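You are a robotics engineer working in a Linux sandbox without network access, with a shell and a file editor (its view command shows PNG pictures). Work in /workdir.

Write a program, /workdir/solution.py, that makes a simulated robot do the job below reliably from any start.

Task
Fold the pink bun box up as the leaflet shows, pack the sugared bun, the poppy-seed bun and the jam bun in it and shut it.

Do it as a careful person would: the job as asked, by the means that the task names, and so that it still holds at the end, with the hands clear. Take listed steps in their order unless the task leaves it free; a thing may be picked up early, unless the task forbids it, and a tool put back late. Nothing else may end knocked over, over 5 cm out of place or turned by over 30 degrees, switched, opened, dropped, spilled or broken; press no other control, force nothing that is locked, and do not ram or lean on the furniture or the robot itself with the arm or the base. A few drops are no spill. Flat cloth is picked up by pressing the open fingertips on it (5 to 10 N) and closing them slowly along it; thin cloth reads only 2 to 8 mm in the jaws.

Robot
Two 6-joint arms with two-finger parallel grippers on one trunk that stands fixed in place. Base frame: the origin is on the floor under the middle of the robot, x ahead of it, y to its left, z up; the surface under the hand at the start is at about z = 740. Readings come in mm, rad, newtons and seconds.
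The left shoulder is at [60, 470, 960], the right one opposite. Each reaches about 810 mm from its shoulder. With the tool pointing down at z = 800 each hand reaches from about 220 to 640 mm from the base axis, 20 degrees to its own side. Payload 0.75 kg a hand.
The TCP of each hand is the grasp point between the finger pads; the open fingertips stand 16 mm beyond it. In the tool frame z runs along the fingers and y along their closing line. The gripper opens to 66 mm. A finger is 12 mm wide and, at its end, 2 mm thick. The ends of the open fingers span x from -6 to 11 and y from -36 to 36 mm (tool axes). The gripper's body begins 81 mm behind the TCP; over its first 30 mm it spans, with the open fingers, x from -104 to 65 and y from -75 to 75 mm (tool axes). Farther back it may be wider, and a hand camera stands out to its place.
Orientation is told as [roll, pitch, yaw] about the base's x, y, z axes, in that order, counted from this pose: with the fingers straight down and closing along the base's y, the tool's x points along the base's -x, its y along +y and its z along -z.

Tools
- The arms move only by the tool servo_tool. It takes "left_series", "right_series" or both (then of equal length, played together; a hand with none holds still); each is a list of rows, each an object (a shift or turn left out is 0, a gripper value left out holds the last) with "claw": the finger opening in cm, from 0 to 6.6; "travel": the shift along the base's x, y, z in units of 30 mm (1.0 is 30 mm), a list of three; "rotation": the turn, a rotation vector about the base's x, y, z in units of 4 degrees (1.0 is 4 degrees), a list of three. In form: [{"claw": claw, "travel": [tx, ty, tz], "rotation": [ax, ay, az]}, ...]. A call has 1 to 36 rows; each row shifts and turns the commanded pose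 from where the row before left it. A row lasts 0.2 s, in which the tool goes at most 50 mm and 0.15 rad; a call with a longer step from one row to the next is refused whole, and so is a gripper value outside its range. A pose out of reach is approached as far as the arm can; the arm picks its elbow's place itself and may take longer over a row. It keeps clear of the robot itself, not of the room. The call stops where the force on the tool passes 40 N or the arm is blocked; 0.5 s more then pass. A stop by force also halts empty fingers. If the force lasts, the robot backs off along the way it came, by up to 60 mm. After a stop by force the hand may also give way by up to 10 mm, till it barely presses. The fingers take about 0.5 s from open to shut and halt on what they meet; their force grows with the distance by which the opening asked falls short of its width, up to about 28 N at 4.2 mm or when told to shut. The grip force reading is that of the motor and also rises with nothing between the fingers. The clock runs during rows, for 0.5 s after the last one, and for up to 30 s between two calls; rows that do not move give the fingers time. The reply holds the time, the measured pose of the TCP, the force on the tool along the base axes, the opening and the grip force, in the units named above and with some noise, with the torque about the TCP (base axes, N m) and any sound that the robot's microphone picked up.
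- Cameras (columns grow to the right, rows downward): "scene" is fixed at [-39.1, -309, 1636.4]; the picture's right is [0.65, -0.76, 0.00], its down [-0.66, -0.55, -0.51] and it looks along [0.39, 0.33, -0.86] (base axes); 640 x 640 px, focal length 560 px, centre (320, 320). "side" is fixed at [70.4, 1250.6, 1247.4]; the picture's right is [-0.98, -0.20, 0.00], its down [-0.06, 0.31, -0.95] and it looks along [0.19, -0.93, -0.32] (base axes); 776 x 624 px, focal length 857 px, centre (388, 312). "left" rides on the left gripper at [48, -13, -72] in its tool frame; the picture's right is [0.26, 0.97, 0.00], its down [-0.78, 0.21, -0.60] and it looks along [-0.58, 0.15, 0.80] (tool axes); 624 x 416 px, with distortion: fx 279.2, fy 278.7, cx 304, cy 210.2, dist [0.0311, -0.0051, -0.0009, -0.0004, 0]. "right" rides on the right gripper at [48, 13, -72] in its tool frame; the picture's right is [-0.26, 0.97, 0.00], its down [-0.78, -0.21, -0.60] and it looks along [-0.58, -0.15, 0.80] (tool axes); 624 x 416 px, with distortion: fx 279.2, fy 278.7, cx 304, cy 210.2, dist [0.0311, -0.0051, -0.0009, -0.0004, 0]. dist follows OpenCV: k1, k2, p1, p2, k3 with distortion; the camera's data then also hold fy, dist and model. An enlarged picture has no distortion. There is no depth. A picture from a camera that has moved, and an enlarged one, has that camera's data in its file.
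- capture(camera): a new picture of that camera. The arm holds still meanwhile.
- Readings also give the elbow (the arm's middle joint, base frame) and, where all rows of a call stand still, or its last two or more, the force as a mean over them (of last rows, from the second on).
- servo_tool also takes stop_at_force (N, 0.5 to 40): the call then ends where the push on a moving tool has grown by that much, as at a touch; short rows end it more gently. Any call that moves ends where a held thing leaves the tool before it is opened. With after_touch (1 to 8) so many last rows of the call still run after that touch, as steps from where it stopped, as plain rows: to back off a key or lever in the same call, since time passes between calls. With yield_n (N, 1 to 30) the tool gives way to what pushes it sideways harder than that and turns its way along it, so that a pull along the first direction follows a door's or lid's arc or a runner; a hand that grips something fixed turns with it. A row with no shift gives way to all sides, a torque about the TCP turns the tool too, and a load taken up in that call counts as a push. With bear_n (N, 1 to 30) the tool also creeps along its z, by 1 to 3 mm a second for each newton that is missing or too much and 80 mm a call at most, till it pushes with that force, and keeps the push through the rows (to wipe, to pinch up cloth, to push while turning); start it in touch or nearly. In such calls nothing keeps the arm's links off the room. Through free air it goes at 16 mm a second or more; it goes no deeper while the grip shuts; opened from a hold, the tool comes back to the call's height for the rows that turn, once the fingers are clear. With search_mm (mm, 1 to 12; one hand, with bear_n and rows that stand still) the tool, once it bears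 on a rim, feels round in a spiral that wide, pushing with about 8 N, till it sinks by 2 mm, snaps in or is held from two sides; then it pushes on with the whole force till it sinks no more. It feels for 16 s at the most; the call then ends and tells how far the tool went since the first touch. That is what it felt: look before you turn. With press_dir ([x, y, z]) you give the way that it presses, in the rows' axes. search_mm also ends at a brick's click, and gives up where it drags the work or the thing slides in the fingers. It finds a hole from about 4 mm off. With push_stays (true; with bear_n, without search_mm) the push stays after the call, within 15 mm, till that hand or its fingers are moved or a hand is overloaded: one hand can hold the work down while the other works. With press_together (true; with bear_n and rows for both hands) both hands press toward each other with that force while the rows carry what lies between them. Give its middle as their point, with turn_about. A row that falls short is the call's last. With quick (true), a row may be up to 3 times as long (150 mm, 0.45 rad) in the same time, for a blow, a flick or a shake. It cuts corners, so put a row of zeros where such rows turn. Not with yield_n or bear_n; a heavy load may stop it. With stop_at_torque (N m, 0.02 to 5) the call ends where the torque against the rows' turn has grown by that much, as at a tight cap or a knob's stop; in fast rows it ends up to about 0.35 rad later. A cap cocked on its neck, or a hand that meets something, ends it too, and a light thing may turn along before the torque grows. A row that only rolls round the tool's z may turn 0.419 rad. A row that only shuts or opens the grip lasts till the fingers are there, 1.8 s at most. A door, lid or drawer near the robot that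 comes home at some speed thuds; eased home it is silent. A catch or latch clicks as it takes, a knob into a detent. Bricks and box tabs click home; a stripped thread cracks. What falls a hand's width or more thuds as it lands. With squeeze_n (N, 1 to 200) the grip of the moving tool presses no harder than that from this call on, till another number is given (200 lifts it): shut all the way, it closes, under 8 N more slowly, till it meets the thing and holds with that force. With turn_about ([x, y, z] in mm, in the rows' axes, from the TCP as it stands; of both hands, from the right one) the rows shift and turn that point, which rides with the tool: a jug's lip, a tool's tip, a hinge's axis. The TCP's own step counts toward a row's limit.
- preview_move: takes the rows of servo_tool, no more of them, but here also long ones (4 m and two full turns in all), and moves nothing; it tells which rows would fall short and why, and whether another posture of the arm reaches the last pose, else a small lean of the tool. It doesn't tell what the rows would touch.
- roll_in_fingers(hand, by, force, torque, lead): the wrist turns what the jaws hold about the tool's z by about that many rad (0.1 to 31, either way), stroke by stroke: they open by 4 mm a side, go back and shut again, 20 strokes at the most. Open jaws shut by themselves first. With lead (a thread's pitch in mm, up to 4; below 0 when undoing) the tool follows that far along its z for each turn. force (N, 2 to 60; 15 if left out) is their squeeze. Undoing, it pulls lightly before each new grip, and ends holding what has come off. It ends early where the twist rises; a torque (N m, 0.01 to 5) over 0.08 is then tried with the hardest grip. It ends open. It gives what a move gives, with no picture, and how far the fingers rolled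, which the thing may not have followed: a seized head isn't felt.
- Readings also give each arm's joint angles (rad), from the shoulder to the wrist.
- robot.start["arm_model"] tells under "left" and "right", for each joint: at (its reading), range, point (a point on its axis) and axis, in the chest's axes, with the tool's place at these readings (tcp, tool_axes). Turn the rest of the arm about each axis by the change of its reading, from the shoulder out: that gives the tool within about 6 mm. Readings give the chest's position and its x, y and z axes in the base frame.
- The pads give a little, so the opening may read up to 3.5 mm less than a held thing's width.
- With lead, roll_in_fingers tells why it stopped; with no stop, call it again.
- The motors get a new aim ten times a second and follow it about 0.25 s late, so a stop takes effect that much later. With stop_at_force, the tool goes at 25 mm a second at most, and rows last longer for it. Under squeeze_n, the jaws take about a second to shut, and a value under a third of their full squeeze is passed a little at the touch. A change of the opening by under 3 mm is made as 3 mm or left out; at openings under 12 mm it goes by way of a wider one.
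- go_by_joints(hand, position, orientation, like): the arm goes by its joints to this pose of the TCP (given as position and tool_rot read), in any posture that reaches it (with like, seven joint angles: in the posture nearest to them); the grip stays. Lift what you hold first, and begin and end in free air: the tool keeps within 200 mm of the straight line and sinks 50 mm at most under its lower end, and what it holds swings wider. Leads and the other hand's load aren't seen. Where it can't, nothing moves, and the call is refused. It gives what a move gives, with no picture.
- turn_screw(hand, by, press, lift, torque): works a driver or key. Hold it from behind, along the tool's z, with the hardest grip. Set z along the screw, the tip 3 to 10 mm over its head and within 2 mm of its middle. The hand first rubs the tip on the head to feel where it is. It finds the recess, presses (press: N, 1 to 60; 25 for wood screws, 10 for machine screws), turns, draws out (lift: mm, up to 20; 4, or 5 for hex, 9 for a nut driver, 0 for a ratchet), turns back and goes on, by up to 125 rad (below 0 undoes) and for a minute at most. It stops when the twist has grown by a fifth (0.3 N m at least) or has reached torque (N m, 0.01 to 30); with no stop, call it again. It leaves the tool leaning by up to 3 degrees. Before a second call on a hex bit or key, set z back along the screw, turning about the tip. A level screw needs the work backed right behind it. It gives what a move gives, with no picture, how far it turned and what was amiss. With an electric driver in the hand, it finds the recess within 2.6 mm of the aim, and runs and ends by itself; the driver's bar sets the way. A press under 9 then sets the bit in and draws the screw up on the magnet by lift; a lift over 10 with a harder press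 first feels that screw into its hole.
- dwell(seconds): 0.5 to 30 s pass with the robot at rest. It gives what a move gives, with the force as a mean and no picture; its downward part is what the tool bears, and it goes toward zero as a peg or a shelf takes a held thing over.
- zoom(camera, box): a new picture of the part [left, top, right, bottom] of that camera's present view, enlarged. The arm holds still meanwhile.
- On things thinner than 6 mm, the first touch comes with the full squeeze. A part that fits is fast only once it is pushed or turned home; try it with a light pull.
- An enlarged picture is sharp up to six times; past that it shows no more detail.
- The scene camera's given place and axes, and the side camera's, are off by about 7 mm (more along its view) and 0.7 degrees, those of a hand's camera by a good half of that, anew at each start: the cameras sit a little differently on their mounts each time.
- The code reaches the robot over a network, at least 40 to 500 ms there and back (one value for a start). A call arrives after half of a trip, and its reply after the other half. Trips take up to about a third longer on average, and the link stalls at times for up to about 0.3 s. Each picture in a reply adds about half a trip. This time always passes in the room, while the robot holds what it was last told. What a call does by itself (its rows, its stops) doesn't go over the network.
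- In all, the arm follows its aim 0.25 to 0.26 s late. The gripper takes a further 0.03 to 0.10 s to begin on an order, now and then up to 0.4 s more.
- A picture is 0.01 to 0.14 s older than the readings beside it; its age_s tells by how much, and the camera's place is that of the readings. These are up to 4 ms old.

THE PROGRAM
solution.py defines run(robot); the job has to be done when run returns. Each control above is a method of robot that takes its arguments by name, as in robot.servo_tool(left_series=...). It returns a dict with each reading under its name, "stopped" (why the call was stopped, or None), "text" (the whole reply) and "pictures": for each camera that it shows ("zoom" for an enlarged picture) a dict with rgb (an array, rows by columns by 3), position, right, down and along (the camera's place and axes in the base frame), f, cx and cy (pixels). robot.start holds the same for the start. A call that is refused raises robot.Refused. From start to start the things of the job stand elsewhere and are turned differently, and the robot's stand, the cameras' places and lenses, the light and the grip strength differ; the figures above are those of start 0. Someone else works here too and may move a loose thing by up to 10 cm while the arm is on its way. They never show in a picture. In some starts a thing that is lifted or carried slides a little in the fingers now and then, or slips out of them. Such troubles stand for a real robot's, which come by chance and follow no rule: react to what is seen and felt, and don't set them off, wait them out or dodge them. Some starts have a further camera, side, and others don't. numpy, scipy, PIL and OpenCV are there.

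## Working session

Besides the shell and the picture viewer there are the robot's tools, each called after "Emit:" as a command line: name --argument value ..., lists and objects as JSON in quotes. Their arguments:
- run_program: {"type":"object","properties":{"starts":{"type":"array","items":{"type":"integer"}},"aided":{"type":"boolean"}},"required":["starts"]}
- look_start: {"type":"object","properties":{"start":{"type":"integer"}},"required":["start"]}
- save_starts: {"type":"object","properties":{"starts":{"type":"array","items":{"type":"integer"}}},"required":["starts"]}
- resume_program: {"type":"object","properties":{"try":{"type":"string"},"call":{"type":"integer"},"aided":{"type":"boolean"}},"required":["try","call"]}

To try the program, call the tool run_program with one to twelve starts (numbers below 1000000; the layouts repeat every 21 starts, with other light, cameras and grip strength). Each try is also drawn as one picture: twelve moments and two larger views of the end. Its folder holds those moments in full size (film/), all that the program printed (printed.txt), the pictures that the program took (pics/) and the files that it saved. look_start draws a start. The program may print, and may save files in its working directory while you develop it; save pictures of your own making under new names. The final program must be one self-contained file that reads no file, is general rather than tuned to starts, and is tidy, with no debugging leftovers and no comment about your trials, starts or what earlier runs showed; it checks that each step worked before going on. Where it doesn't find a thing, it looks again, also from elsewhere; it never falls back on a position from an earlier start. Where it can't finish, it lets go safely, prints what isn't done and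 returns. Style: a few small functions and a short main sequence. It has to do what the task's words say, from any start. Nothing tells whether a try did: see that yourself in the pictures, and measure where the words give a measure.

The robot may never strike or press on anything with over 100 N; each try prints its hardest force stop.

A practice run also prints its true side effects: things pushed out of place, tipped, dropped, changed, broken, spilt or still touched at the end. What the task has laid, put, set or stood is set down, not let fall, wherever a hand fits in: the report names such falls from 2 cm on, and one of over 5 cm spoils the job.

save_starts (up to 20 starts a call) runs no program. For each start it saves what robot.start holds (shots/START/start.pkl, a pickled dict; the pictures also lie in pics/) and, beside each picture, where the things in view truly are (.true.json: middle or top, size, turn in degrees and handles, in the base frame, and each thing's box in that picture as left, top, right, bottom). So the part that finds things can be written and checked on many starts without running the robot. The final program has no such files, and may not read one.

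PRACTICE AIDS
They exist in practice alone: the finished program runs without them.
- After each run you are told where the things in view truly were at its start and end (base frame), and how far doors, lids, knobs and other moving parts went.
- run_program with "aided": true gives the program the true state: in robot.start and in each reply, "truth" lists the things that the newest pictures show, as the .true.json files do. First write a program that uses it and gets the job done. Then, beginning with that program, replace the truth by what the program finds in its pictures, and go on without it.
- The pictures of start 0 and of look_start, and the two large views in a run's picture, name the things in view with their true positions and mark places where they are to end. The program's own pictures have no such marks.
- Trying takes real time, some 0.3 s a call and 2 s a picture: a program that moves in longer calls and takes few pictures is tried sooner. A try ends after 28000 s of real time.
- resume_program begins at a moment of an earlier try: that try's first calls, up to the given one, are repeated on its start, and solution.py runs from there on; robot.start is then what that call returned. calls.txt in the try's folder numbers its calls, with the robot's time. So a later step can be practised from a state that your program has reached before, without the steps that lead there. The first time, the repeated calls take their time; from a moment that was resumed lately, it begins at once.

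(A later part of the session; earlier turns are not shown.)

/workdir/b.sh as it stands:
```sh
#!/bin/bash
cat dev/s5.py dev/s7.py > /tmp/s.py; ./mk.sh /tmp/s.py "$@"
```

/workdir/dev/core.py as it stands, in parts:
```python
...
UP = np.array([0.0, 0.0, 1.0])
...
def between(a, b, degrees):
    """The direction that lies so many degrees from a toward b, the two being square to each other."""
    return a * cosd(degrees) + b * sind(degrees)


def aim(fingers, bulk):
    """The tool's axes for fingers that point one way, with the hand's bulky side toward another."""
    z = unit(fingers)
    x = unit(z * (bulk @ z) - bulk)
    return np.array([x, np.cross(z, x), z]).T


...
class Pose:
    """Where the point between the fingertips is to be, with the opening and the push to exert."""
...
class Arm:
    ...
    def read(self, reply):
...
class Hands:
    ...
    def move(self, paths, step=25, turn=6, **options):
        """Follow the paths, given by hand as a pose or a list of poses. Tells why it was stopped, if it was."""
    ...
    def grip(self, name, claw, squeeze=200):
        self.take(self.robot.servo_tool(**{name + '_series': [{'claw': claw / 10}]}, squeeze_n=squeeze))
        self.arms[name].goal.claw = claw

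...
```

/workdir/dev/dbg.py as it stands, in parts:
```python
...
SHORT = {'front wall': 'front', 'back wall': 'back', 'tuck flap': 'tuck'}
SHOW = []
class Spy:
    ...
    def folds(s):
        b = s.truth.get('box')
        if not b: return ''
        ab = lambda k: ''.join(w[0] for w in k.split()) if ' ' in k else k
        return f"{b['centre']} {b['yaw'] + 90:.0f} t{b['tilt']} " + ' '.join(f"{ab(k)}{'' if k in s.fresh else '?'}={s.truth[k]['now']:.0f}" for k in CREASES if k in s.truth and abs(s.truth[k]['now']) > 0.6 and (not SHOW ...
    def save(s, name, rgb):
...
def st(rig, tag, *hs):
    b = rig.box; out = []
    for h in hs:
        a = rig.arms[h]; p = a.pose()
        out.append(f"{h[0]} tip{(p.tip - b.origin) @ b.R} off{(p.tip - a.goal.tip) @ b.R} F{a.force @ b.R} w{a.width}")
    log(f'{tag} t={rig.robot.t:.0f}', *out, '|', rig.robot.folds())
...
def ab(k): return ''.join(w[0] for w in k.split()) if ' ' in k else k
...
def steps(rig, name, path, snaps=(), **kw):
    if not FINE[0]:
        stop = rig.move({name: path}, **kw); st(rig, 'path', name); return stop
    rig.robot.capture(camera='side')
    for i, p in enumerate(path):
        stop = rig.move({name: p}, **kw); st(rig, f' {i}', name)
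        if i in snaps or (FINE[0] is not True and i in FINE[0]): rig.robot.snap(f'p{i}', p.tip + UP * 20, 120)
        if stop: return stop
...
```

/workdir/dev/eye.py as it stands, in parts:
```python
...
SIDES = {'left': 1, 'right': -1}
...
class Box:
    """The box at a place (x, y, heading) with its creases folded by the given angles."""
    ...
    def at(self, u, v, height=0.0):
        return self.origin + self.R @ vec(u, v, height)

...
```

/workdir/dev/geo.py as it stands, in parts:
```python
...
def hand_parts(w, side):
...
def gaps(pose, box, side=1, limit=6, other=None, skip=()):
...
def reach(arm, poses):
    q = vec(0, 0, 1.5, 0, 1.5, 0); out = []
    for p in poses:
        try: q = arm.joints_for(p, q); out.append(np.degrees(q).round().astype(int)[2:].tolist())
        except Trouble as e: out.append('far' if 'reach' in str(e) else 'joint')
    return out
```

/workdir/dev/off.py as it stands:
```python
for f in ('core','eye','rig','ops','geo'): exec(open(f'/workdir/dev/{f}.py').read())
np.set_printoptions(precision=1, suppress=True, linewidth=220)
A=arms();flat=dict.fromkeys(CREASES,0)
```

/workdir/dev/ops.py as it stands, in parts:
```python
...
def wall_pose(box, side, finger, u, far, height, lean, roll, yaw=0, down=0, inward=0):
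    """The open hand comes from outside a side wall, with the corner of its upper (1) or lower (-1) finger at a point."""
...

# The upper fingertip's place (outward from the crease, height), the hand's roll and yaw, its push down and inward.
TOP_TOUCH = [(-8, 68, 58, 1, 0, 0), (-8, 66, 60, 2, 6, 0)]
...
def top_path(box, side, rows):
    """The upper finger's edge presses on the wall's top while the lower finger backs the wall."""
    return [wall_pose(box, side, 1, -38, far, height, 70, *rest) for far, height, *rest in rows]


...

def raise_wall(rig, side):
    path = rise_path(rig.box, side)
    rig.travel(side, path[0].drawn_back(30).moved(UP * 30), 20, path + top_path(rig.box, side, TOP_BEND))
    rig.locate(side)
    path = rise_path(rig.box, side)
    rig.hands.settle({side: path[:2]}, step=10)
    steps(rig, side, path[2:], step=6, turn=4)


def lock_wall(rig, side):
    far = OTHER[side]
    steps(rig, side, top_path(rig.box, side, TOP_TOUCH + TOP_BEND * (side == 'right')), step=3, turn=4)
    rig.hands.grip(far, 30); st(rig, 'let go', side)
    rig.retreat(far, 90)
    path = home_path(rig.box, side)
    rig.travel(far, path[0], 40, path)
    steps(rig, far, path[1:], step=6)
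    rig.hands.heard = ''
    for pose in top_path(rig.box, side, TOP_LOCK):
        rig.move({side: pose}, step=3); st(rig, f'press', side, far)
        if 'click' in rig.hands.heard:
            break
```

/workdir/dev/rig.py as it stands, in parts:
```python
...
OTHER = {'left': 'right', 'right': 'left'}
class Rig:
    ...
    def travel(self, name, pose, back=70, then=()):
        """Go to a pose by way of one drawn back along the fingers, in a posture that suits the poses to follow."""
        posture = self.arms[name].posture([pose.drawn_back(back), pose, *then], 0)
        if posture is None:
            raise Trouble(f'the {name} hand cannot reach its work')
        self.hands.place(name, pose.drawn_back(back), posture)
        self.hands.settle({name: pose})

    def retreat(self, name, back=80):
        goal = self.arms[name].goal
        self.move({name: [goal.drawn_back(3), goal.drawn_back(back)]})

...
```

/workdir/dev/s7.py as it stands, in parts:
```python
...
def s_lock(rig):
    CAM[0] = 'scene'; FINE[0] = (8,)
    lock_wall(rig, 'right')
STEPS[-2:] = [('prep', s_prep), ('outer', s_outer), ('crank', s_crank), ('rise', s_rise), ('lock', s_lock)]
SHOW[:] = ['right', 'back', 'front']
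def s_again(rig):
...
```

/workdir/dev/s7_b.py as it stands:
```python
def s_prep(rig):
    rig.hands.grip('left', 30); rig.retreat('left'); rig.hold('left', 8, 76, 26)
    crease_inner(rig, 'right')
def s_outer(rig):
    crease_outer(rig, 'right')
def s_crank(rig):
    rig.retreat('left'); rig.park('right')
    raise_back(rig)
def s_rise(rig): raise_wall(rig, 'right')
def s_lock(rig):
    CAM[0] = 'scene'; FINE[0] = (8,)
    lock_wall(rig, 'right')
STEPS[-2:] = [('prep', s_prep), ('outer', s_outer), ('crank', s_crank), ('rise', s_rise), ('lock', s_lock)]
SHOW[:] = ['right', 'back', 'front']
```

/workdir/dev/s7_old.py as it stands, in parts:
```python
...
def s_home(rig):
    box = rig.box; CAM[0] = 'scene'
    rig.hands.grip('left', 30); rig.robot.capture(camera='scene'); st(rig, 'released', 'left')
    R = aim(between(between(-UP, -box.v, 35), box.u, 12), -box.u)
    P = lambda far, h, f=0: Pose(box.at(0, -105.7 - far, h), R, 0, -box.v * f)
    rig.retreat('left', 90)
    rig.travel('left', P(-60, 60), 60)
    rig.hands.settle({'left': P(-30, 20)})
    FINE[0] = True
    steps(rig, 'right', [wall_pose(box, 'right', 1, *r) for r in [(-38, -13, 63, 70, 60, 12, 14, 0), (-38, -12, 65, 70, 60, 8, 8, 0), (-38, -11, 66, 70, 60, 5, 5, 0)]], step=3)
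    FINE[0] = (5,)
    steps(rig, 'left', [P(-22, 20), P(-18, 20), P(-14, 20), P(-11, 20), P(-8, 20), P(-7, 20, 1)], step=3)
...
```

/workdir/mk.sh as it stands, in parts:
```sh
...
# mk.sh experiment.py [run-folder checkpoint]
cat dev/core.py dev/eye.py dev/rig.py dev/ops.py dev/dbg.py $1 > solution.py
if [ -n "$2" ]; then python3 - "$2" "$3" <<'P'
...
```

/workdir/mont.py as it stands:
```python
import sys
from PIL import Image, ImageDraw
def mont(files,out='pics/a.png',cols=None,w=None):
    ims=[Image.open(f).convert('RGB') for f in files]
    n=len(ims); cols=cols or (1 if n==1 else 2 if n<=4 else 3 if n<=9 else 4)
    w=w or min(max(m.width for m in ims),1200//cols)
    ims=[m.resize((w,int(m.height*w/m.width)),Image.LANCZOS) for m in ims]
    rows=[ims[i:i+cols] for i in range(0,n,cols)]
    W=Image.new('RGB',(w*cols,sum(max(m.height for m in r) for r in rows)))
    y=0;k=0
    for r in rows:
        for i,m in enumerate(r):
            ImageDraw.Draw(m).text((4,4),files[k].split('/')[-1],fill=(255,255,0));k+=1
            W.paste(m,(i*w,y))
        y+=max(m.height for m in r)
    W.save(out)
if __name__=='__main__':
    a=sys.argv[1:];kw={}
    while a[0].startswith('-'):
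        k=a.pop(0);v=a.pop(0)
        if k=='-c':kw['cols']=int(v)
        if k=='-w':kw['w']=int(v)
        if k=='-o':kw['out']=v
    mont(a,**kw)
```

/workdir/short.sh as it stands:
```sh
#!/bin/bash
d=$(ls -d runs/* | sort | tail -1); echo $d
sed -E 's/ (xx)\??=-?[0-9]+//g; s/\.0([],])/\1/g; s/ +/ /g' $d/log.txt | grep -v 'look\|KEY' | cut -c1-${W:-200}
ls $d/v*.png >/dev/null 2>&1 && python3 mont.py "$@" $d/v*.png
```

Emit:
resume_program --try "067_start10" --call 343 --aided true

```text
start 10: the program ran to its end; ended at 582 s after 19 calls; force stops 0; side effects: bb box right side is still touched; bb box right inner is still touched; picture: runs/068_start10/film.png
truly, at the start (base frame, mm): pink bun box middle [320.0, 189.0, 741.0], turned -112.0 degrees; sugared bun middle [425.0, -267.0, 762.0], turned -126.0 degrees; pink bun box inside top [324.0, 188.0, 742.0], turned -112.0 degrees; poppy-seed bun middle [357.0, -216.0, 762.0], turned -57.0 degrees; jam bun middle [289.0, -165.0, 762.0], turned 14.0 degrees; bun platter middle [357.0, -216.0, 745.0], turned 54.0 degrees; pink bun box right inner wall middle [244.0, 1.0, 741.0], turned to 0.0 degrees (shut 90.0, open 0.0); pink bun box right outer wall middle [269.0, 62.0, 741.0], turned to -0.0 degrees (shut 90.0, open 0.0); pink bun box right front ear middle [196.0, 102.0, 741.0], turned to -0.0 degrees (shut 90.0, open 0.0); pink bun box right wall top middle [256.0, 31.0, 741.0], turned to 0.0 degrees (shut 90.0, open 0.0); pink bun box right back ear middle [349.0, 40.0, 741.0], turned to 0.0 degrees (shut 90.0, open 0.0); pink bun box front wall middle [242.0, 221.0, 741.0], turned to 0.0 degrees (shut 90.0, open 0.0); pink bun box right lid wing middle [432.0, 14.0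, 741.0], turned to 0.0 degrees (shut 90.0, open 0.0); pink bun box back wall middle [399.0, 157.0, 741.0], turned to -0.0 degrees (shut 90.0, open 0.0); pink bun box lid middle [476.0, 126.0, 741.0], turned to -0.0 degrees (shut 90.0, open 0.0); pink bun box left front ear middle [291.0, 338.0, 741.0], turned to -0.0 degrees (shut 90.0, open 0.0)
truly, at the end (base frame, mm): pink bun box middle [354.0, 175.0, 741.0], turned -71.0 degrees; sugared bun middle [425.0, -267.0, 762.0], turned -126.0 degrees; pink bun box inside top [358.0, 177.0, 742.0], turned -71.0 degrees; poppy-seed bun middle [357.0, -216.0, 762.0], turned -57.0 degrees; jam bun middle [289.0, -165.0, 762.0], turned 14.0 degrees; pink bun box right front ear middle [357.0, 67.0, 772.0], turned to 89.4 degrees (shut 90.0, open 0.0); pink bun box right inner wall middle [385.0, 85.0, 776.0], turned to 106.2 degrees (shut 90.0, open 0.0); pink bun box right outer wall middle [388.0, 75.0, 772.0], turned to 89.4 degrees (shut 90.0, open 0.0); pink bun box right wall top middle [387.0, 77.0, 804.0], turned to 61.1 degrees (shut 90.0, open 0.0); pink bun box front wall middle [302.0, 158.0, 772.0], turned to 86.3 degrees (shut 90.0, open 0.0); pink bun box right back ear middle [420.0, 88.0, 774.0], turned to 89.4 degrees (shut 90.0, open 0.0); pink bun box back wall middle [410.0, 194.0, 772.0], turned to 80.8 degrees (shut 90.0, open 0.0); pink bun box right lid wing middle [461.0, 84.0, 855.0], turned to 0.2 degrees (shut 90.0, open 0.0); pink bun box lid middle [423.0, 198.0, 854.0], turned to -0.2 degrees (shut 90.0, open 0.0); pink bun box left back ear middle [354.0, 285.0, 774.0], turned to 88.2 degrees (shut 90.0, open 0.0); pink bun box left front ear middle [256.0, 276.0, 770.0], turned to -13.6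 degrees (shut 90.0, open 0.0)
truly, parts that move: pink bun box right inner wall turns from 90 (shut) to 0 (open) degrees: 0 at the start, 0 to 155.8 on the way, 106.2 at the end; pink bun box right outer wall turns from 90 (shut) to 0 (open) degrees: -0 at the start, -0 to 90.4 on the way, 89.4 at the end; pink bun box right front ear turns from 90 (shut) to 0 (open) degrees: -0 at the start, -0 to 90.2 on the way, 89.4 at the end; pink bun box right wall top turns from 90 (shut) to 0 (open) degrees: 0 at the start, -0.9 to 88.1 on the way, 61.1 at the end; pink bun box right back ear turns from 90 (shut) to 0 (open) degrees: 0 at the start, 0 to 96.8 on the way, 89.4 at the end; pink bun box front wall turns from 90 (shut) to 0 (open) degrees: 0 at the start, 0 to 88.9 on the way, 86.3 at the end; pink bun box right lid wing turns from 90 (shut) to 0 (open) degrees: 0 at the start, 0 to 0.3 on the way, 0.2 at the end; pink bun box back wall turns from 90 (shut) to 0 (open) degrees: -0 at the start, -0.1 to 88.2 on the way, 80.8 at the end
```

```bash
cd /workdir; W=260 ./short.sh
```

```text
runs/068_start10
== again
box [355. 191. -2.]
ease t=569 r tip[ -7.6 -104.3 50.7] off[-0.2 -2.7 -2.8] F[ 0.6 -0.6 2. ] w65.6 l tip[ -0.7 -99. 15.2] off[-5.1 -6.2 1.2] F[-1.2 1.6 0.1] w0.0 | [350, 185, 741] 0 t0 back=82 lbe=88 rbe=90 rfe=89 ro=89 rt=72 ri=102
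ease t=571 r tip[ -7.1 -103. 54.9] off[ 0.3 -1.5 0.4] F[ 0.9 0.1 -0.7] w65.6 l tip[ -0.6 -99.3 15.4] off[-5. -6.5 1.4] F[-0.5 1.5 0.1] w0.0 | [351, 186, 741] 1 t0 back=82 lbe=88 rbe=90 rfe=90 ro=90 rt=70 ri=105
push t=573 r tip[ -7.1 -103.2 54.7] off[ 0.4 -1.6 0.2] F[ 0.6 0.9 -1.4] w65.6 l tip[ -5.3 -108.7 14.7] off[-9.3 -9. 0.7] F[-1.7 2.7 -1.2] w0.0 | [353, 184, 741] 17 t0 back=82 lbe=88 rbe=90 rfe=90 ro=90 rt=67 ri=110
press t=575 r tip[ -13.4 -112.4 21.9] off[ -5.9 -10.9 -30.6] F[ 1.9 2.5 -2.1] w65.6 l tip[ -4.7 -108.6 14.9] off[-8.7 -8.9 0.9] F[-0.3 1. -1.3] w0.0 | [354, 177, 741] 18 t0 back=81 lbe=88 rbe=89 rfe=89 ro=90 rt=62 ri=107
press t=576 r tip[ -14.5 -114.2 20.2] off[ -6.9 -12.1 -31.2] F[ 0.1 -1.8 6.4] w65.0 l tip[ -4.6 -108.8 15.1] off[-8.6 -9.1 1.1] F[-0. 0.9 -0.5] w0.0 | [354, 175, 741] 19 t0 back=81 lbe=88 rbe=89 rfe=89 ro=89 rt=61 ri=106
press t=578 r tip[ -14.2 -114. 19.9] off[ -6.6 -11.9 -30.5] F[-1. -1.7 9.5] w64.6 l tip[ -4.5 -109. 15.3] off[-8.5 -9.3 1.3] F[-0.4 1.4 -1.4] w0.0 | [354, 175, 741] 19 t0 back=81 lbe=88 rbe=89 rfe=89 ro=89 rt=61 ri=106
press t=580 r tip[ -14.1 -114. 19.7] off[ -6.5 -11.9 -30.8] F[-0.8 -1. 14.3] w64.2 l tip[ -4.3 -109.1 15.4] off[-8.3 -9.4 1.4] F[ 0.1 0.5 -0.6] w0.0 | [354, 175, 741] 19 t0 back=81 lbe=88 rbe=89 rfe=89 ro=89 rt=61 ri=106
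CHEAT place [354. 175. 19.] [355. 191. -2.]
TRUE [354, 175, 741] 19 t0 back=81 lbe=88 rbe=89 rfe=89 ro=89 rt=61 ri=106
CHECKPOINT again 362
```

```bash
cd /workdir; for r in 062 064; do echo "#### $r"; sed -E 's/\.0([],])/\1/g; s/ +/ /g; s/ lbe=8[0-9] rw=-1//' runs/${r}*/log.txt | grep -v 'look\|KEY' | cut -c1-190; done; ls runs/064*/
```

```text
#### 062
== home
released t=567 l tip[ 8.3 105. 5.2] off[-1.3 0.8 -2.8] F[0.6 0.2 1.7] w30.0 | [358, 198, 741] -3 t0 back?=85 rbe=90 rfe=89 ro=89 rt=91 ri=76
 0 t=580 r tip[ -6.7 -106. 49.1] off[ 1.8 -2.7 -2.4] F[-1.9 -1.3 12.7] w64.6 | [358, 198, 745] -3 t2 back=85 rbe=89 rfe=89 ro=89 rt=94 ri=72
 1 t=582 r tip[ -6.7 -101.8 49.4] off[ 1.2 0.4 -4.1] F[0.8 2.1 4.9] w64.0 | [358, 198, 742] -3 t1 back=85 rbe=89 rfe=89 ro=89 rt=94 ri=72
 2 t=583 r tip[ -7. -101.9 52.3] off[ 0.4 -0.3 -2.2] F[-2.1 -2.2 5.3] w63.6 | [356, 197, 741] -2 t0 back=81 rbe=89 rfe=89 ro=89 rt=67 ri=86
 0 t=585 l tip[ 0.2 -82.2 18.5] off[ 0.2 1.5 -1.5] F[0. 1.5 0.8] w0.0 | [356, 197, 741] -2 t0 back=81 rbe=89 rfe=89 ro=89 rt=65 ri=94
 1 t=586 l tip[ 1.7 -87.1 19.1] off[ 1.7 0.6 -0.9] F[-0.5 0.9 -0.3] w0.0 | [356, 197, 741] -2 t0 back=81 rbe=89 rfe=89 ro=89 rt=64 ri=100
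 2 t=588 l tip[ 0.8 -90.4 18.2] off[ 0.8 1.3 -1.8] F[ 0.6 1.3 -0.6] w0.0 | [356, 196, 741] -2 t0 back=81 rbe=89 rfe=89 ro=89 rt=63 ri=104
 3 t=589 l tip[ 1.5 -93.9 19.8] off[ 1.5 0.8 -0.2] F[-0.7 0.9 -0.7] w0.0 | [355, 196, 741] -2 t0 back=81 rbe=90 rfe=89 ro=90 rt=63 ri=108
 4 t=591 l tip[ 1.4 -96.3 18.7] off[ 1.4 1.4 -1.3] F[0.2 0.7 0.7] w0.0 | [355, 196, 741] -2 t0 back=81 rbe=90 rfe=90 ro=90 rt=63 ri=111
 5 t=592 l tip[ 0.4 -98. 19.4] off[ 0.4 0.7 -0.6] F[ 0.3 2.6 -1.1] w0.0 | [355, 196, 741] -2 t0 back=81 rbe=90 rfe=90 ro=90 rt=63 ri=113
TRUE [355, 196, 741] -2 t0 back=81 rbe=90 rfe=90 ro=90 rt=64 ri=113
CHECKPOINT home 401
== click
 0 t=596 r tip[ -6.5 -103.4 51.5] off[ 1.2 -0.7 -2. ] F[-0.7 -1.6 8.5] w64.0 | [356, 195, 742] -2 t0 back=82 rbe=90 rfe=90 ro=90 rt=65 ri=111
 1 t=597 r tip[ -6.4 -103.9 50.9] off[ 1.6 -1.2 -1.5] F[ 0.3 -1.6 12.9] w64.4 | [357, 195, 741] -2 t0 back=82 rbe=90 rfe=90 ro=90 rt=70 ri=107
 2 t=599 r tip[ -6.2 -105.3 50.1] off[ 2.1 -1.6 -1.4] F[-1.3 -1.8 17.5] w65.0 | [357, 195, 741] -3 t0 back=82 rbe=90 rfe=89 ro=90 rt=74 ri=103
 3 t=600 r tip[ -6.2 -105. 49.6] off[ 2.3 -1.8 -0.9] F[-1. -5.9 24.6] w65.8 | [357, 195, 741] -3 t0 back=82 rbe=91 rfe=90 ro=90 rt=74 ri=103
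 4 t=601 r tip[ -6.2 -105.1 49.5] off[ 2.3 -1.8 -1. ] F[ 1. -3.4 24.4] w66.0 | [357, 195, 741] -3 t0 back=82 rbe=91 rfe=90 ro=90 rt=74 ri=103
off t=603 l tip[ 0.3 -69.4 29.6] off[ 0.3 -0.7 -0.4] F[-0.8 0.4 -0.5] w0.0 | [357, 195, 741] -3 t0 back=82 rbe=91 rfe=90 ro=90 rt=74 ri=103
TRUE [357, 195, 741] -3 t0 back=82 rbe=91 rfe=90 ro=90 rt=74 ri=103
CHECKPOINT click 413
== free
free t=612 r tip[ -23.8 -156.7 84.3] off[-3.5 1.7 -1.7] F[-1.3 -0.5 -0.9] w63.6 | [357, 195, 741] -3 t0 back=77 rbe=89 rfe=89 ro=89 rt=51 ri=88
TRUE [357, 195, 741] -3 t0 back=77 rbe=89 rfe=89 ro=89 rt=51 ri=88
CHECKPOINT free 420
#### 064
== click
 0 t=596 l tip[ 1.6 -97.1 13.1] off[-0.4 -1.4 -0.9] F[ 0.9 -0.8 -0.8] w0.0 | [355, 196, 741] -1 t0 back=82 rbe=90 rfe=90 ro=90 rt=64 ri=111
 1 t=598 l tip[ 0.6 -101.9 14.3] off[-1.4 -1.2 0.3] F[-2.4 3.4 0. ] w0.0 | [355, 196, 741] -1 t0 back=82 rbe=90 rfe=90 ro=90 rt=66 ri=114
 2 t=599 l tip[ 2.4 -102.9 14.7] off[ 0.4 -1.2 0.7] F[ 0.4 3.1 -0.4] w0.0 | [355, 195, 741] -1 t0 back=82 rbe=90 rfe=90 ro=90 rt=66 ri=114
 0 t=601 r tip[ -4.9 -104.3 50.9] off[ 2.8 -1.7 -2.6] F[ 0.4 -0.6 7.7] w64.2 | [359, 192, 741] -3 t0 back=82 rbe=90 rfe=90 ro=90 rt=67 ri=113
 1 t=602 r tip[ -4.9 -105.5 50.3] off[ 3.1 -2.8 -2.2] F[ 0.6 -3.5 14.8] w64.4 | [360, 191, 741] -4 t0 back=82 rbe=90 rfe=90 ro=90 rt=75 ri=106
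 2 t=604 r tip[ -5.1 -106.7 49.4] off[ 3.3 -3. -2.1] F[-0.2 -3.4 17.5] w64.8 | [361, 191, 741] -4 t0 back=82 rbe=90 rfe=90 ro=90 rt=81 ri=99
 3 t=605 r tip[ -4.7 -105.6 48.3] off[ 3.8 -2.3 -2.2] F[ 1.7 -2.7 20.4] w65.2 | [361, 191, 741] -4 t0 back=83 rbe=90 rfe=90 ro=90 rt=86 ri=94
 TEXT 606.4 heard: click, click
 4 t=606 r tip[ -4.6 -105.7 48. ] off[ 3.9 -2.5 -2.4] F[ 0.5 -4. 24.5] w65.6 | [361, 191, 741] -4 t0 back=83 rbe=90 rfe=90 ro=90 rt=88 ri=92
off t=609 l tip[ 2.9 -74.4 24.9] off[ 0.9 -2.7 0.9] F[ 2.1 -1.4 -1.1] w0.0 | [361, 191, 741] -4 t0 back=84 rbe=90 rfe=90 ro=90 rt=90 ri=91
CHEAT place [361. 191. -4.] [358.9 197.7 -3.8]
TRUE [361, 191, 741] -4 t0 back=84 rbe=90 rfe=90 ro=90 rt=90 ri=90
CHECKPOINT click 418
== free
free t=617 r tip[ -22.8 -152.2 86.2] off[-0.7 -0.3 0.2] F[ 1.3 1.1 -1.3] w63.6 | [360, 193, 741] -4 t0 back=85 rbe=89 rfe=90 ro=90 rt=93 ri=86
TRUE [360, 193, 741] -4 t0 back=85 rbe=89 rfe=90 ro=90 rt=93 ri=86
CHECKPOINT free 425
calls.txt
ck_click.pkl
ck_free.pkl
film
film.png
log.txt
pics
printed.txt
solution.py
v01_p4.png
v02_sc.png
```

```bash
cd /workdir; cat > /tmp/o.py <<'E'
exec(open('dev/off.py').read())
ang={**flat,'front':88,'back':83,'left back ear':88,'right back ear':90,'right front ear':90,'right outer':90,'right top':66,'right inner':114,'left front ear':-14}
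box=Box((355,195,-2),ang)
def low(p):
    P=hand_parts(p.claw,-1); o=[]
    for n in ('f+','f-'):
        W=(P[n][:4]@p.R.T+p.tip-box.origin)@box.R; o.append(W[np.argmax(W[:,1])]+[0,105.7,0])
    return o
for row in [(-11,66,60,5),(-11,65,60,5),(-12,65,60,8),(-13,63,60,12),(-8,66,60,2),(-11,66,50,8),(-11,66,45,10)]:
    p=top_path(box,'right',[row])[0]; print(row,low(p),gaps(p,box,-1,3),reach(A['right'],[p]))
near=top_path(box,'right',[(-11,66,60,5)])[0]
for u,lean,pitch in ((4,46,6),(10,46,6),(14,46,10),(14,50,12),(17,52,14),(17,46,14),(14,55,12)):
    R=aim(between(between(-UP,-box.v,lean),box.u,pitch),-box.u); p=Pose(box.at(u,-105.7+7,13),R,0)
    print(u,lean,pitch,gaps(p,box,1,12,other=near,skip=('f+/ri','f-/ri','f+/rb','f-/rb','f+/ro','f-/ro','f+/rf','f-/rf')),reach(A['left'],[p]))
E
python3 /tmp/o.py
```

```text
(-11, 66, 60, 5) [array([-34.8,  14. ,  75.1]), array([23.1, -2.8, 43. ])] {'f+/ro': 3, 'f+/rt': 1, 'f+/ri': 0, 'f-/ro': 1} [[93, -45, -39, 57]]
(-11, 65, 60, 5) [array([-34.8,  14. ,  74.1]), array([23.1, -2.8, 42. ])] {'f+/ro': 2, 'f+/rt': 0, 'f+/ri': 0, 'f-/ro': 2} [[93, -45, -40, 57]]
(-12, 65, 60, 8) [array([-34.7,  14.9,  74.1]), array([22.3, -4.9, 42. ])] {'f+/ro': 2, 'f+/rt': 0, 'f+/ri': 0} [[95, -39, -39, 53]]
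(-13, 63, 60, 12) [array([-34.5,  15.6,  72.1]), array([21. , -8.1, 40. ])] {'f+/rfe': 3, 'f+/ro': 1, 'f+/rt': -1, 'f+/ri': -1} [[96, -30, -38, 48]]
(-8, 66, 60, 2) [array([-35. ,  11.2,  75.1]), array([23.7, -2.5, 43. ])] {'f+/ro': 2, 'f+/rt': 0, 'f+/ri': 1, 'f-/rbe': 3, 'f-/ro': 1} [[92, -51, -41, 61]]
(-11, 66, 50, 8) [array([-33.1,  13.4,  74.4]), array([16.6, -8.7, 33.2])] {'f+/rt': 1, 'f+/ri': 1} [[95, -38, -39, 62]]
(-11, 66, 45, 10) [array([-32.3,  13. ,  74. ]), array([ 12.4, -11.7,  28.7])] {'f+/rt': 1, 'f+/ri': 1} [[97, -33, -39, 64]]
4 46 6 {'f+/base': 7, 'f+/front': 11, 'f+/HAND': 15, 'c+/HAND': 14, 'f-/base': 8, 'f-/front': 10, 'f-/table': 11, 'f-/HAND': 24, 'rail/base': 9, 'rail/HAND': 29, 'cam/back': 6, 'cam/lid': 7, 'motor/front': -1} [[119, -73, -32, -61]]
10 46 6 {'f+/base': 7, 'f+/HAND': 18, 'c+/HAND': 13, 'f-/base': 8, 'f-/table': 11, 'f-/HAND': 24, 'rail/base': 9, 'rail/HAND': 28, 'cam/back': 1, 'cam/lid': 2, 'motor/front': 4} [[118, -74, -32, -59]]
14 46 10 {'f+/base': 7, 'f+/HAND': 16, 'c+/HAND': 12, 'f-/base': 8, 'f-/table': 11, 'f-/HAND': 24, 'rail/base': 7, 'rail/table': 12, 'rail/HAND': 25, 'cam/back': 3, 'cam/lid': 4, 'motor/front': 1, 'brk/front': 12} [[120, -64, -31, -68]]
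14 50 12 {'f+/base': 7, 'f+/HAND': 19, 'c+/HAND': 14, 'f-/base': 8, 'f-/table': 11, 'f-/HAND': 24, 'rail/base': 1, 'rail/front': 10, 'rail/table': 3, 'rail/HAND': 30, 'cam/back': 5, 'cam/lid': 6, 'motor/front': -3, 'brk/front': 8, 'wrist/front': 10} [[122, -55, -36, -77]]
17 52 14 {'f+/base': 7, 'f+/HAND': 19, 'c+/HAND': 15, 'f-/base': 8, 'f-/table': 10, 'f-/HAND': 24, 'rail/base': -2, 'rail/front': 9, 'rail/table': -2, 'rail/HAND': 31, 'cam/back': 5, 'cam/lid': 6, 'motor/front': -4, 'brk/front': 5, 'wrist/front': 6} [[122, -49, -38, -82]]
17 46 14 {'f+/base': 7, 'f+/HAND': 14, 'c+/HAND': 11, 'f-/base': 8, 'f-/table': 11, 'f-/HAND': 24, 'rail/base': 5, 'rail/front': 10, 'rail/table': 9, 'rail/HAND': 21, 'cam/back': 5, 'cam/lid': 6, 'motor/front': -3, 'brk/front': 9} [[121, -52, -30, -78]]
14 55 12 {'f+/base': 7, 'f+/HAND': 20, 'c+/HAND': 18, 'f-/base': 8, 'f-/front': 12, 'f-/table': 11, 'f-/HAND': 24, 'rail/base': -5, 'rail/front': 10, 'rail/table': -6, 'cam/back': 4, 'cam/lid': 6, 'motor/front': -4, 'brk/front': 7, 'wrist/front': 2} [[122, -52, -43, -80]]
```

```bash
cd /workdir; cat > /tmp/o.py <<'E'
exec(open('dev/off.py').read())
ang={**flat,'front':88,'back':83,'left back ear':88,'right back ear':90,'right front ear':90,'right outer':90,'right top':66,'right inner':114,'left front ear':-14}
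box=Box((355,195,-2),ang)
near=wall_pose(box,'right',1,-40,-10,66,70,60,3)
res=[]
for bulk in (-1,1):
  for u in (0,8,16):
    for lean in (28,33,38,43):
      for pitch in (-6,0,6,12,20,28):
        R=aim(between(between(-UP,-box.v,lean),box.u,pitch),box.u*bulk); p=Pose(box.at(u,-105.7+7,13),R,0)
        g=gaps(p,box,1,20,other=near,skip=('f+/ri','f-/ri','f+/rb','f-/rb','f+/ro','f-/ro','f+/rf','f-/rf','f+/base','f-/base','f+/table','f-/table'))
        g={k:v for k,v in g.items()}
        res.append((min(g.values()),bulk,u,lean,pitch,{k:v for k,v in g.items() if v<11},reach(A['left'],[p])))
for r in sorted(res,key=lambda r:-r[0])[:9]: print(*r)
E
python3 /tmp/o.py
```

```text
7 -1 0 38 6 {'f+/front': 10, 'f+/HAND': 8, 'c+/HAND': 10, 'f-/front': 8, 'rail/front': 10, 'cam/back': 10, 'motor/front': 7} [[117, -88, -24, -44]]
5 -1 16 33 12 {'f+/rt': 6, 'f+/HAND': 5, 'c+/HAND': 7, 'rail/HAND': 8, 'cam/back': 10, 'cam/lid': 6, 'motor/front': 7} [[116, -90, -15, -39]]
4 -1 8 33 6 {'f+/rt': 7, 'f+/HAND': 7, 'c+/HAND': 7, 'cam/back': 7, 'cam/lid': 4} [[114, -107, -21, -24]]
4 -1 8 38 6 {'c+/HAND': 9, 'cam/back': 4, 'cam/lid': 4, 'motor/front': 7} [[116, -90, -24, -42]]
4 -1 8 38 12 {'f+/front': 9, 'f+/rt': 10, 'f+/HAND': 7, 'c+/HAND': 6, 'f-/front': 9, 'rail/front': 6, 'motor/front': 4} [[119, -69, -20, -61]]
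3 -1 0 28 0 {'f+/rt': 3, 'f+/HAND': 5, 'c+/HAND': 7, 'rail/HAND': 9, 'cam/back': 7, 'cam/lid': 4} [[109, -131, -28, -1]]
3 -1 0 33 0 {'f+/rt': 8, 'f+/HAND': 8, 'cam/back': 3, 'cam/lid': 3} [[111, -116, -28, -17]]
3 -1 0 33 6 {'f+/rt': 7, 'f+/HAND': 3, 'c+/HAND': 7, 'f-/front': 8, 'rail/front': 10, 'rail/HAND': 9} [[115, -105, -20, -26]]
3 -1 0 38 0 {'cam/back': 3, 'cam/lid': 3, 'motor/front': 10} [[113, -103, -30, -31]]
```

```bash
cd /workdir; cp dev/s7_b.py dev/s7.py; python3 - <<'E'
s=open('dev/ops.py').read()
i=s.index("# The upper fingertip's place")
j=s.index("def raise_wall")
k=s.index("def lock_wall")
s=s[:i]+'''# The upper fingertip's place (outward from the crease, height), the hand's yaw, its push down and inward.
TOP_TOUCH = [(-8, 68, 1, 0, 0), (-8, 66, 2, 6, 0)]
TOP_BEND = [(-9, 66, 9, 12, 1), (-10, 65, 11, 17, 3), (-12, 64, 12, 20, 4), (-13, 63, 12, 24, 3), (-13, 63, 12, 26, 2),
            (-13, 64, 9, 14, 2), (-12, 65, 5, 9, 1)]
TOP_AFRESH = [(-11, 67, 4, 0, 0), (-11, 71, 4, 0, 0), (-11, 66, 4, 2, 0), (-11, 65, 4, 7, 1)]
TOP_LOCK = [(-11, 64, 4, 15, 3), (-11, 63, 5, 21, 3), (-11, 62, 5, 26, 3), (-11, 62, 5, 30, 3)]


def top_path(box, side, rows):
    """The upper finger's edge presses on the wall's top while the lower finger backs the wall."""
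    return [wall_pose(box, side, 1, -38, far, height, 70, 60, *rest) for far, height, *rest in rows]


def home_path(box, side):
    """From inside the box, the shut fingers swing the inner wall down against the ears."""
    out = box.v * SIDES[side]
    R = aim(between(between(-UP, out, 40), box.u, 6), -box.u)
    return [Pose(box.at(3, 105.7 * SIDES[side], height) + out * far, R, 0, out * push) for far, height, push in
            ((-52, 90, 0), (-48, 64, 0), (-42, 42, 0), (-30, 26, 1), (-22, 20, 0), (-14, 14, 1), (-7, 12, 3), (-4, 12, 4))]


'''+s[j:k]+'''def lock_wall(rig, side):
    far, box = OTHER[side], rig.box
    steps(rig, side, top_path(box, side, TOP_TOUCH + TOP_BEND * (side == 'right')), step=3, turn=4)
    rig.hands.grip(far, 30); st(rig, 'let go', side)
    rig.retreat(far, 90)
    path = home_path(box, side)
    rig.travel(far, path[0], 40, path)
    steps(rig, far, path[1:5], step=6)
    rig.hands.heard = ''
    for _ in range(3):
        steps(rig, side, top_path(box, side, TOP_AFRESH), step=3)
        steps(rig, far, path[5:], step=3)
        for pose in top_path(box, side, TOP_LOCK):
            rig.move({side: pose}, step=3); st(rig, f'press', side)
            if 'click' in rig.hands.heard:
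                return
        rig.move({far: path[4], side: top_path(box, side, TOP_BEND[-1:])}, step=5)
'''
open('dev/ops.py','w').write(s)
s=open('dev/dbg.py').read()
s=s.replace('''f"{ab(k)}{'' if k in s.fresh else '?'}={s.truth[k]['now']:.0f}"''','''f"{ab(k)}{'' if k in s.fresh else '?'}={s.truth[k]['now']:.{DIG[0]}f}"''').replace("SHOW = []","SHOW = []; DIG = [0]")
s=s.replace("(not SHOW or any(w in k for w in SHOW))","(not SHOW or ab(k) in SHOW)")
open('dev/dbg.py','w').write(s)
s=open('dev/s7.py').read()
s=s.replace("SHOW[:] = ['right', 'back', 'front']","SHOW[:] = 'back rbe rfe ro rt ri'.split(); DIG[0] = 1").replace("FINE[0] = (8,)","FINE[0] = True")
open('dev/s7.py','w').write(s)
E
./b.sh 067 rise
```

```text
runs/067_start10 ['CHECKPOINT rise 310\n']
```

Emit:
resume_program --try "067_start10" --call 310 --aided true

```text
start 10: the program ran to its end; ended at 616 s after 68 calls; force stops 0; side effects: bb box right side is still touched; bb box right roll is still touched; picture: runs/069_start10/film.png
truly, at the start (base frame, mm): pink bun box middle [320.0, 189.0, 741.0], turned -112.0 degrees; sugared bun middle [425.0, -267.0, 762.0], turned -126.0 degrees; pink bun box inside top [324.0, 188.0, 742.0], turned -112.0 degrees; poppy-seed bun middle [357.0, -216.0, 762.0], turned -57.0 degrees; jam bun middle [289.0, -165.0, 762.0], turned 14.0 degrees; bun platter middle [357.0, -216.0, 745.0], turned 54.0 degrees; pink bun box right inner wall middle [244.0, 1.0, 741.0], turned to 0.0 degrees (shut 90.0, open 0.0); pink bun box right outer wall middle [269.0, 62.0, 741.0], turned to -0.0 degrees (shut 90.0, open 0.0); pink bun box right front ear middle [196.0, 102.0, 741.0], turned to -0.0 degrees (shut 90.0, open 0.0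); pink bun box right wall top middle [256.0, 31.0, 741.0], turned to 0.0 degrees (shut 90.0, open 0.0); pink bun box right back ear middle [349.0, 40.0, 741.0], turned to 0.0 degrees (shut 90.0, open 0.0); pink bun box front wall middle [242.0, 221.0, 741.0], turned to 0.0 degrees (shut 90.0, open 0.0); pink bun box right lid wing middle [432.0, 14.0, 741.0], turned to 0.0 degrees (shut 90.0, open 0.0); pink bun box back wall middle [399.0, 157.0, 741.0], turned to -0.0 degrees (shut 90.0, open 0.0); pink bun box lid middle [476.0, 126.0, 741.0], turned to -0.0 degrees (shut 90.0, open 0.0); pink bun box left front ear middle [291.0, 338.0, 741.0], turned to -0.0 degrees (shut 90.0, open 0.0)
truly, at the end (base frame, mm): pink bun box middle [359.0, 195.0, 741.0], turned -94.0 degrees; sugared bun middle [425.0, -267.0, 762.0], turned -126.0 degrees; pink bun box inside top [363.0, 195.0, 742.0], turned -94.0 degrees; poppy-seed bun middle [357.0, -216.0, 762.0], turned -57.0 degrees; jam bun middle [289.0, -165.0, 762.0], turned 14.0 degrees; pink bun box right wall top middle [351.0, 91.0, 803.0], turned to 79.0 degrees (shut 90.0, open 0.0); pink bun box right inner wall middle [351.0, 94.0, 773.0], turned to 100.2 degrees (shut 90.0, open 0.0); pink bun box right outer wall middle [351.0, 89.0, 772.0], turned to 89.7 degrees (shut 90.0, open 0.0); pink bun box right front ear middle [320.0, 94.0, 771.0], turned to 89.5 degrees (shut 90.0, open 0.0); pink bun box right back ear middle [385.0, 89.0, 773.0], turned to 90.0 degrees (shut 90.0, open 0.0); pink bun box front wall middle [305.0, 199.0, 772.0], turned to 88.2 degrees (shut 90.0, open 0.0); pink bun box right lid wing middle [418.0, 69.0, 855.0], turned to 0.2 degrees (shut 90.0, open 0.0); pink bun box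 back wall middle [416.0, 190.0, 772.0], turned to 82.7 degrees (shut 90.0, open 0.0); pink bun box lid middle [427.0, 189.0, 854.0], turned to -0.4 degrees (shut 90.0, open 0.0); pink bun box left back ear middle [401.0, 296.0, 773.0], turned to 88.0 degrees (shut 90.0, open 0.0); pink bun box tuck flap middle [438.0, 189.0, 934.0], turned to -0.0 degrees (shut 90.0, open 0.0)
truly, parts that move: pink bun box right inner wall turns from 90 (shut) to 0 (open) degrees: 0 at the start, 0 to 155.8 on the way, 100.2 at the end; pink bun box right outer wall turns from 90 (shut) to 0 (open) degrees: -0 at the start, -0 to 90.4 on the way, 89.7 at the end; pink bun box right front ear turns from 90 (shut) to 0 (open) degrees: -0 at the start, -0 to 90 on the way, 89.5 at the end; pink bun box right wall top turns from 90 (shut) to 0 (open) degrees: 0 at the start, -0.9 to 94.2 on the way, 79 at the end; pink bun box right back ear turns from 90 (shut) to 0 (open) degrees: 0 at the start, 0 to 96.8 on the way, 90 at the end; pink bun box front wall turns from 90 (shut) to 0 (open) degrees: 0 at the start, 0 to 88.9 on the way, 88.2 at the end; pink bun box right lid wing turns from 90 (shut) to 0 (open) degrees: 0 at the start, 0 to 0.3 on the way, 0.2 at the end; pink bun box back wall turns from 90 (shut) to 0 (open) degrees: -0 at the start, -0.1 to 88.2 on the way, 82.7 at the end
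```

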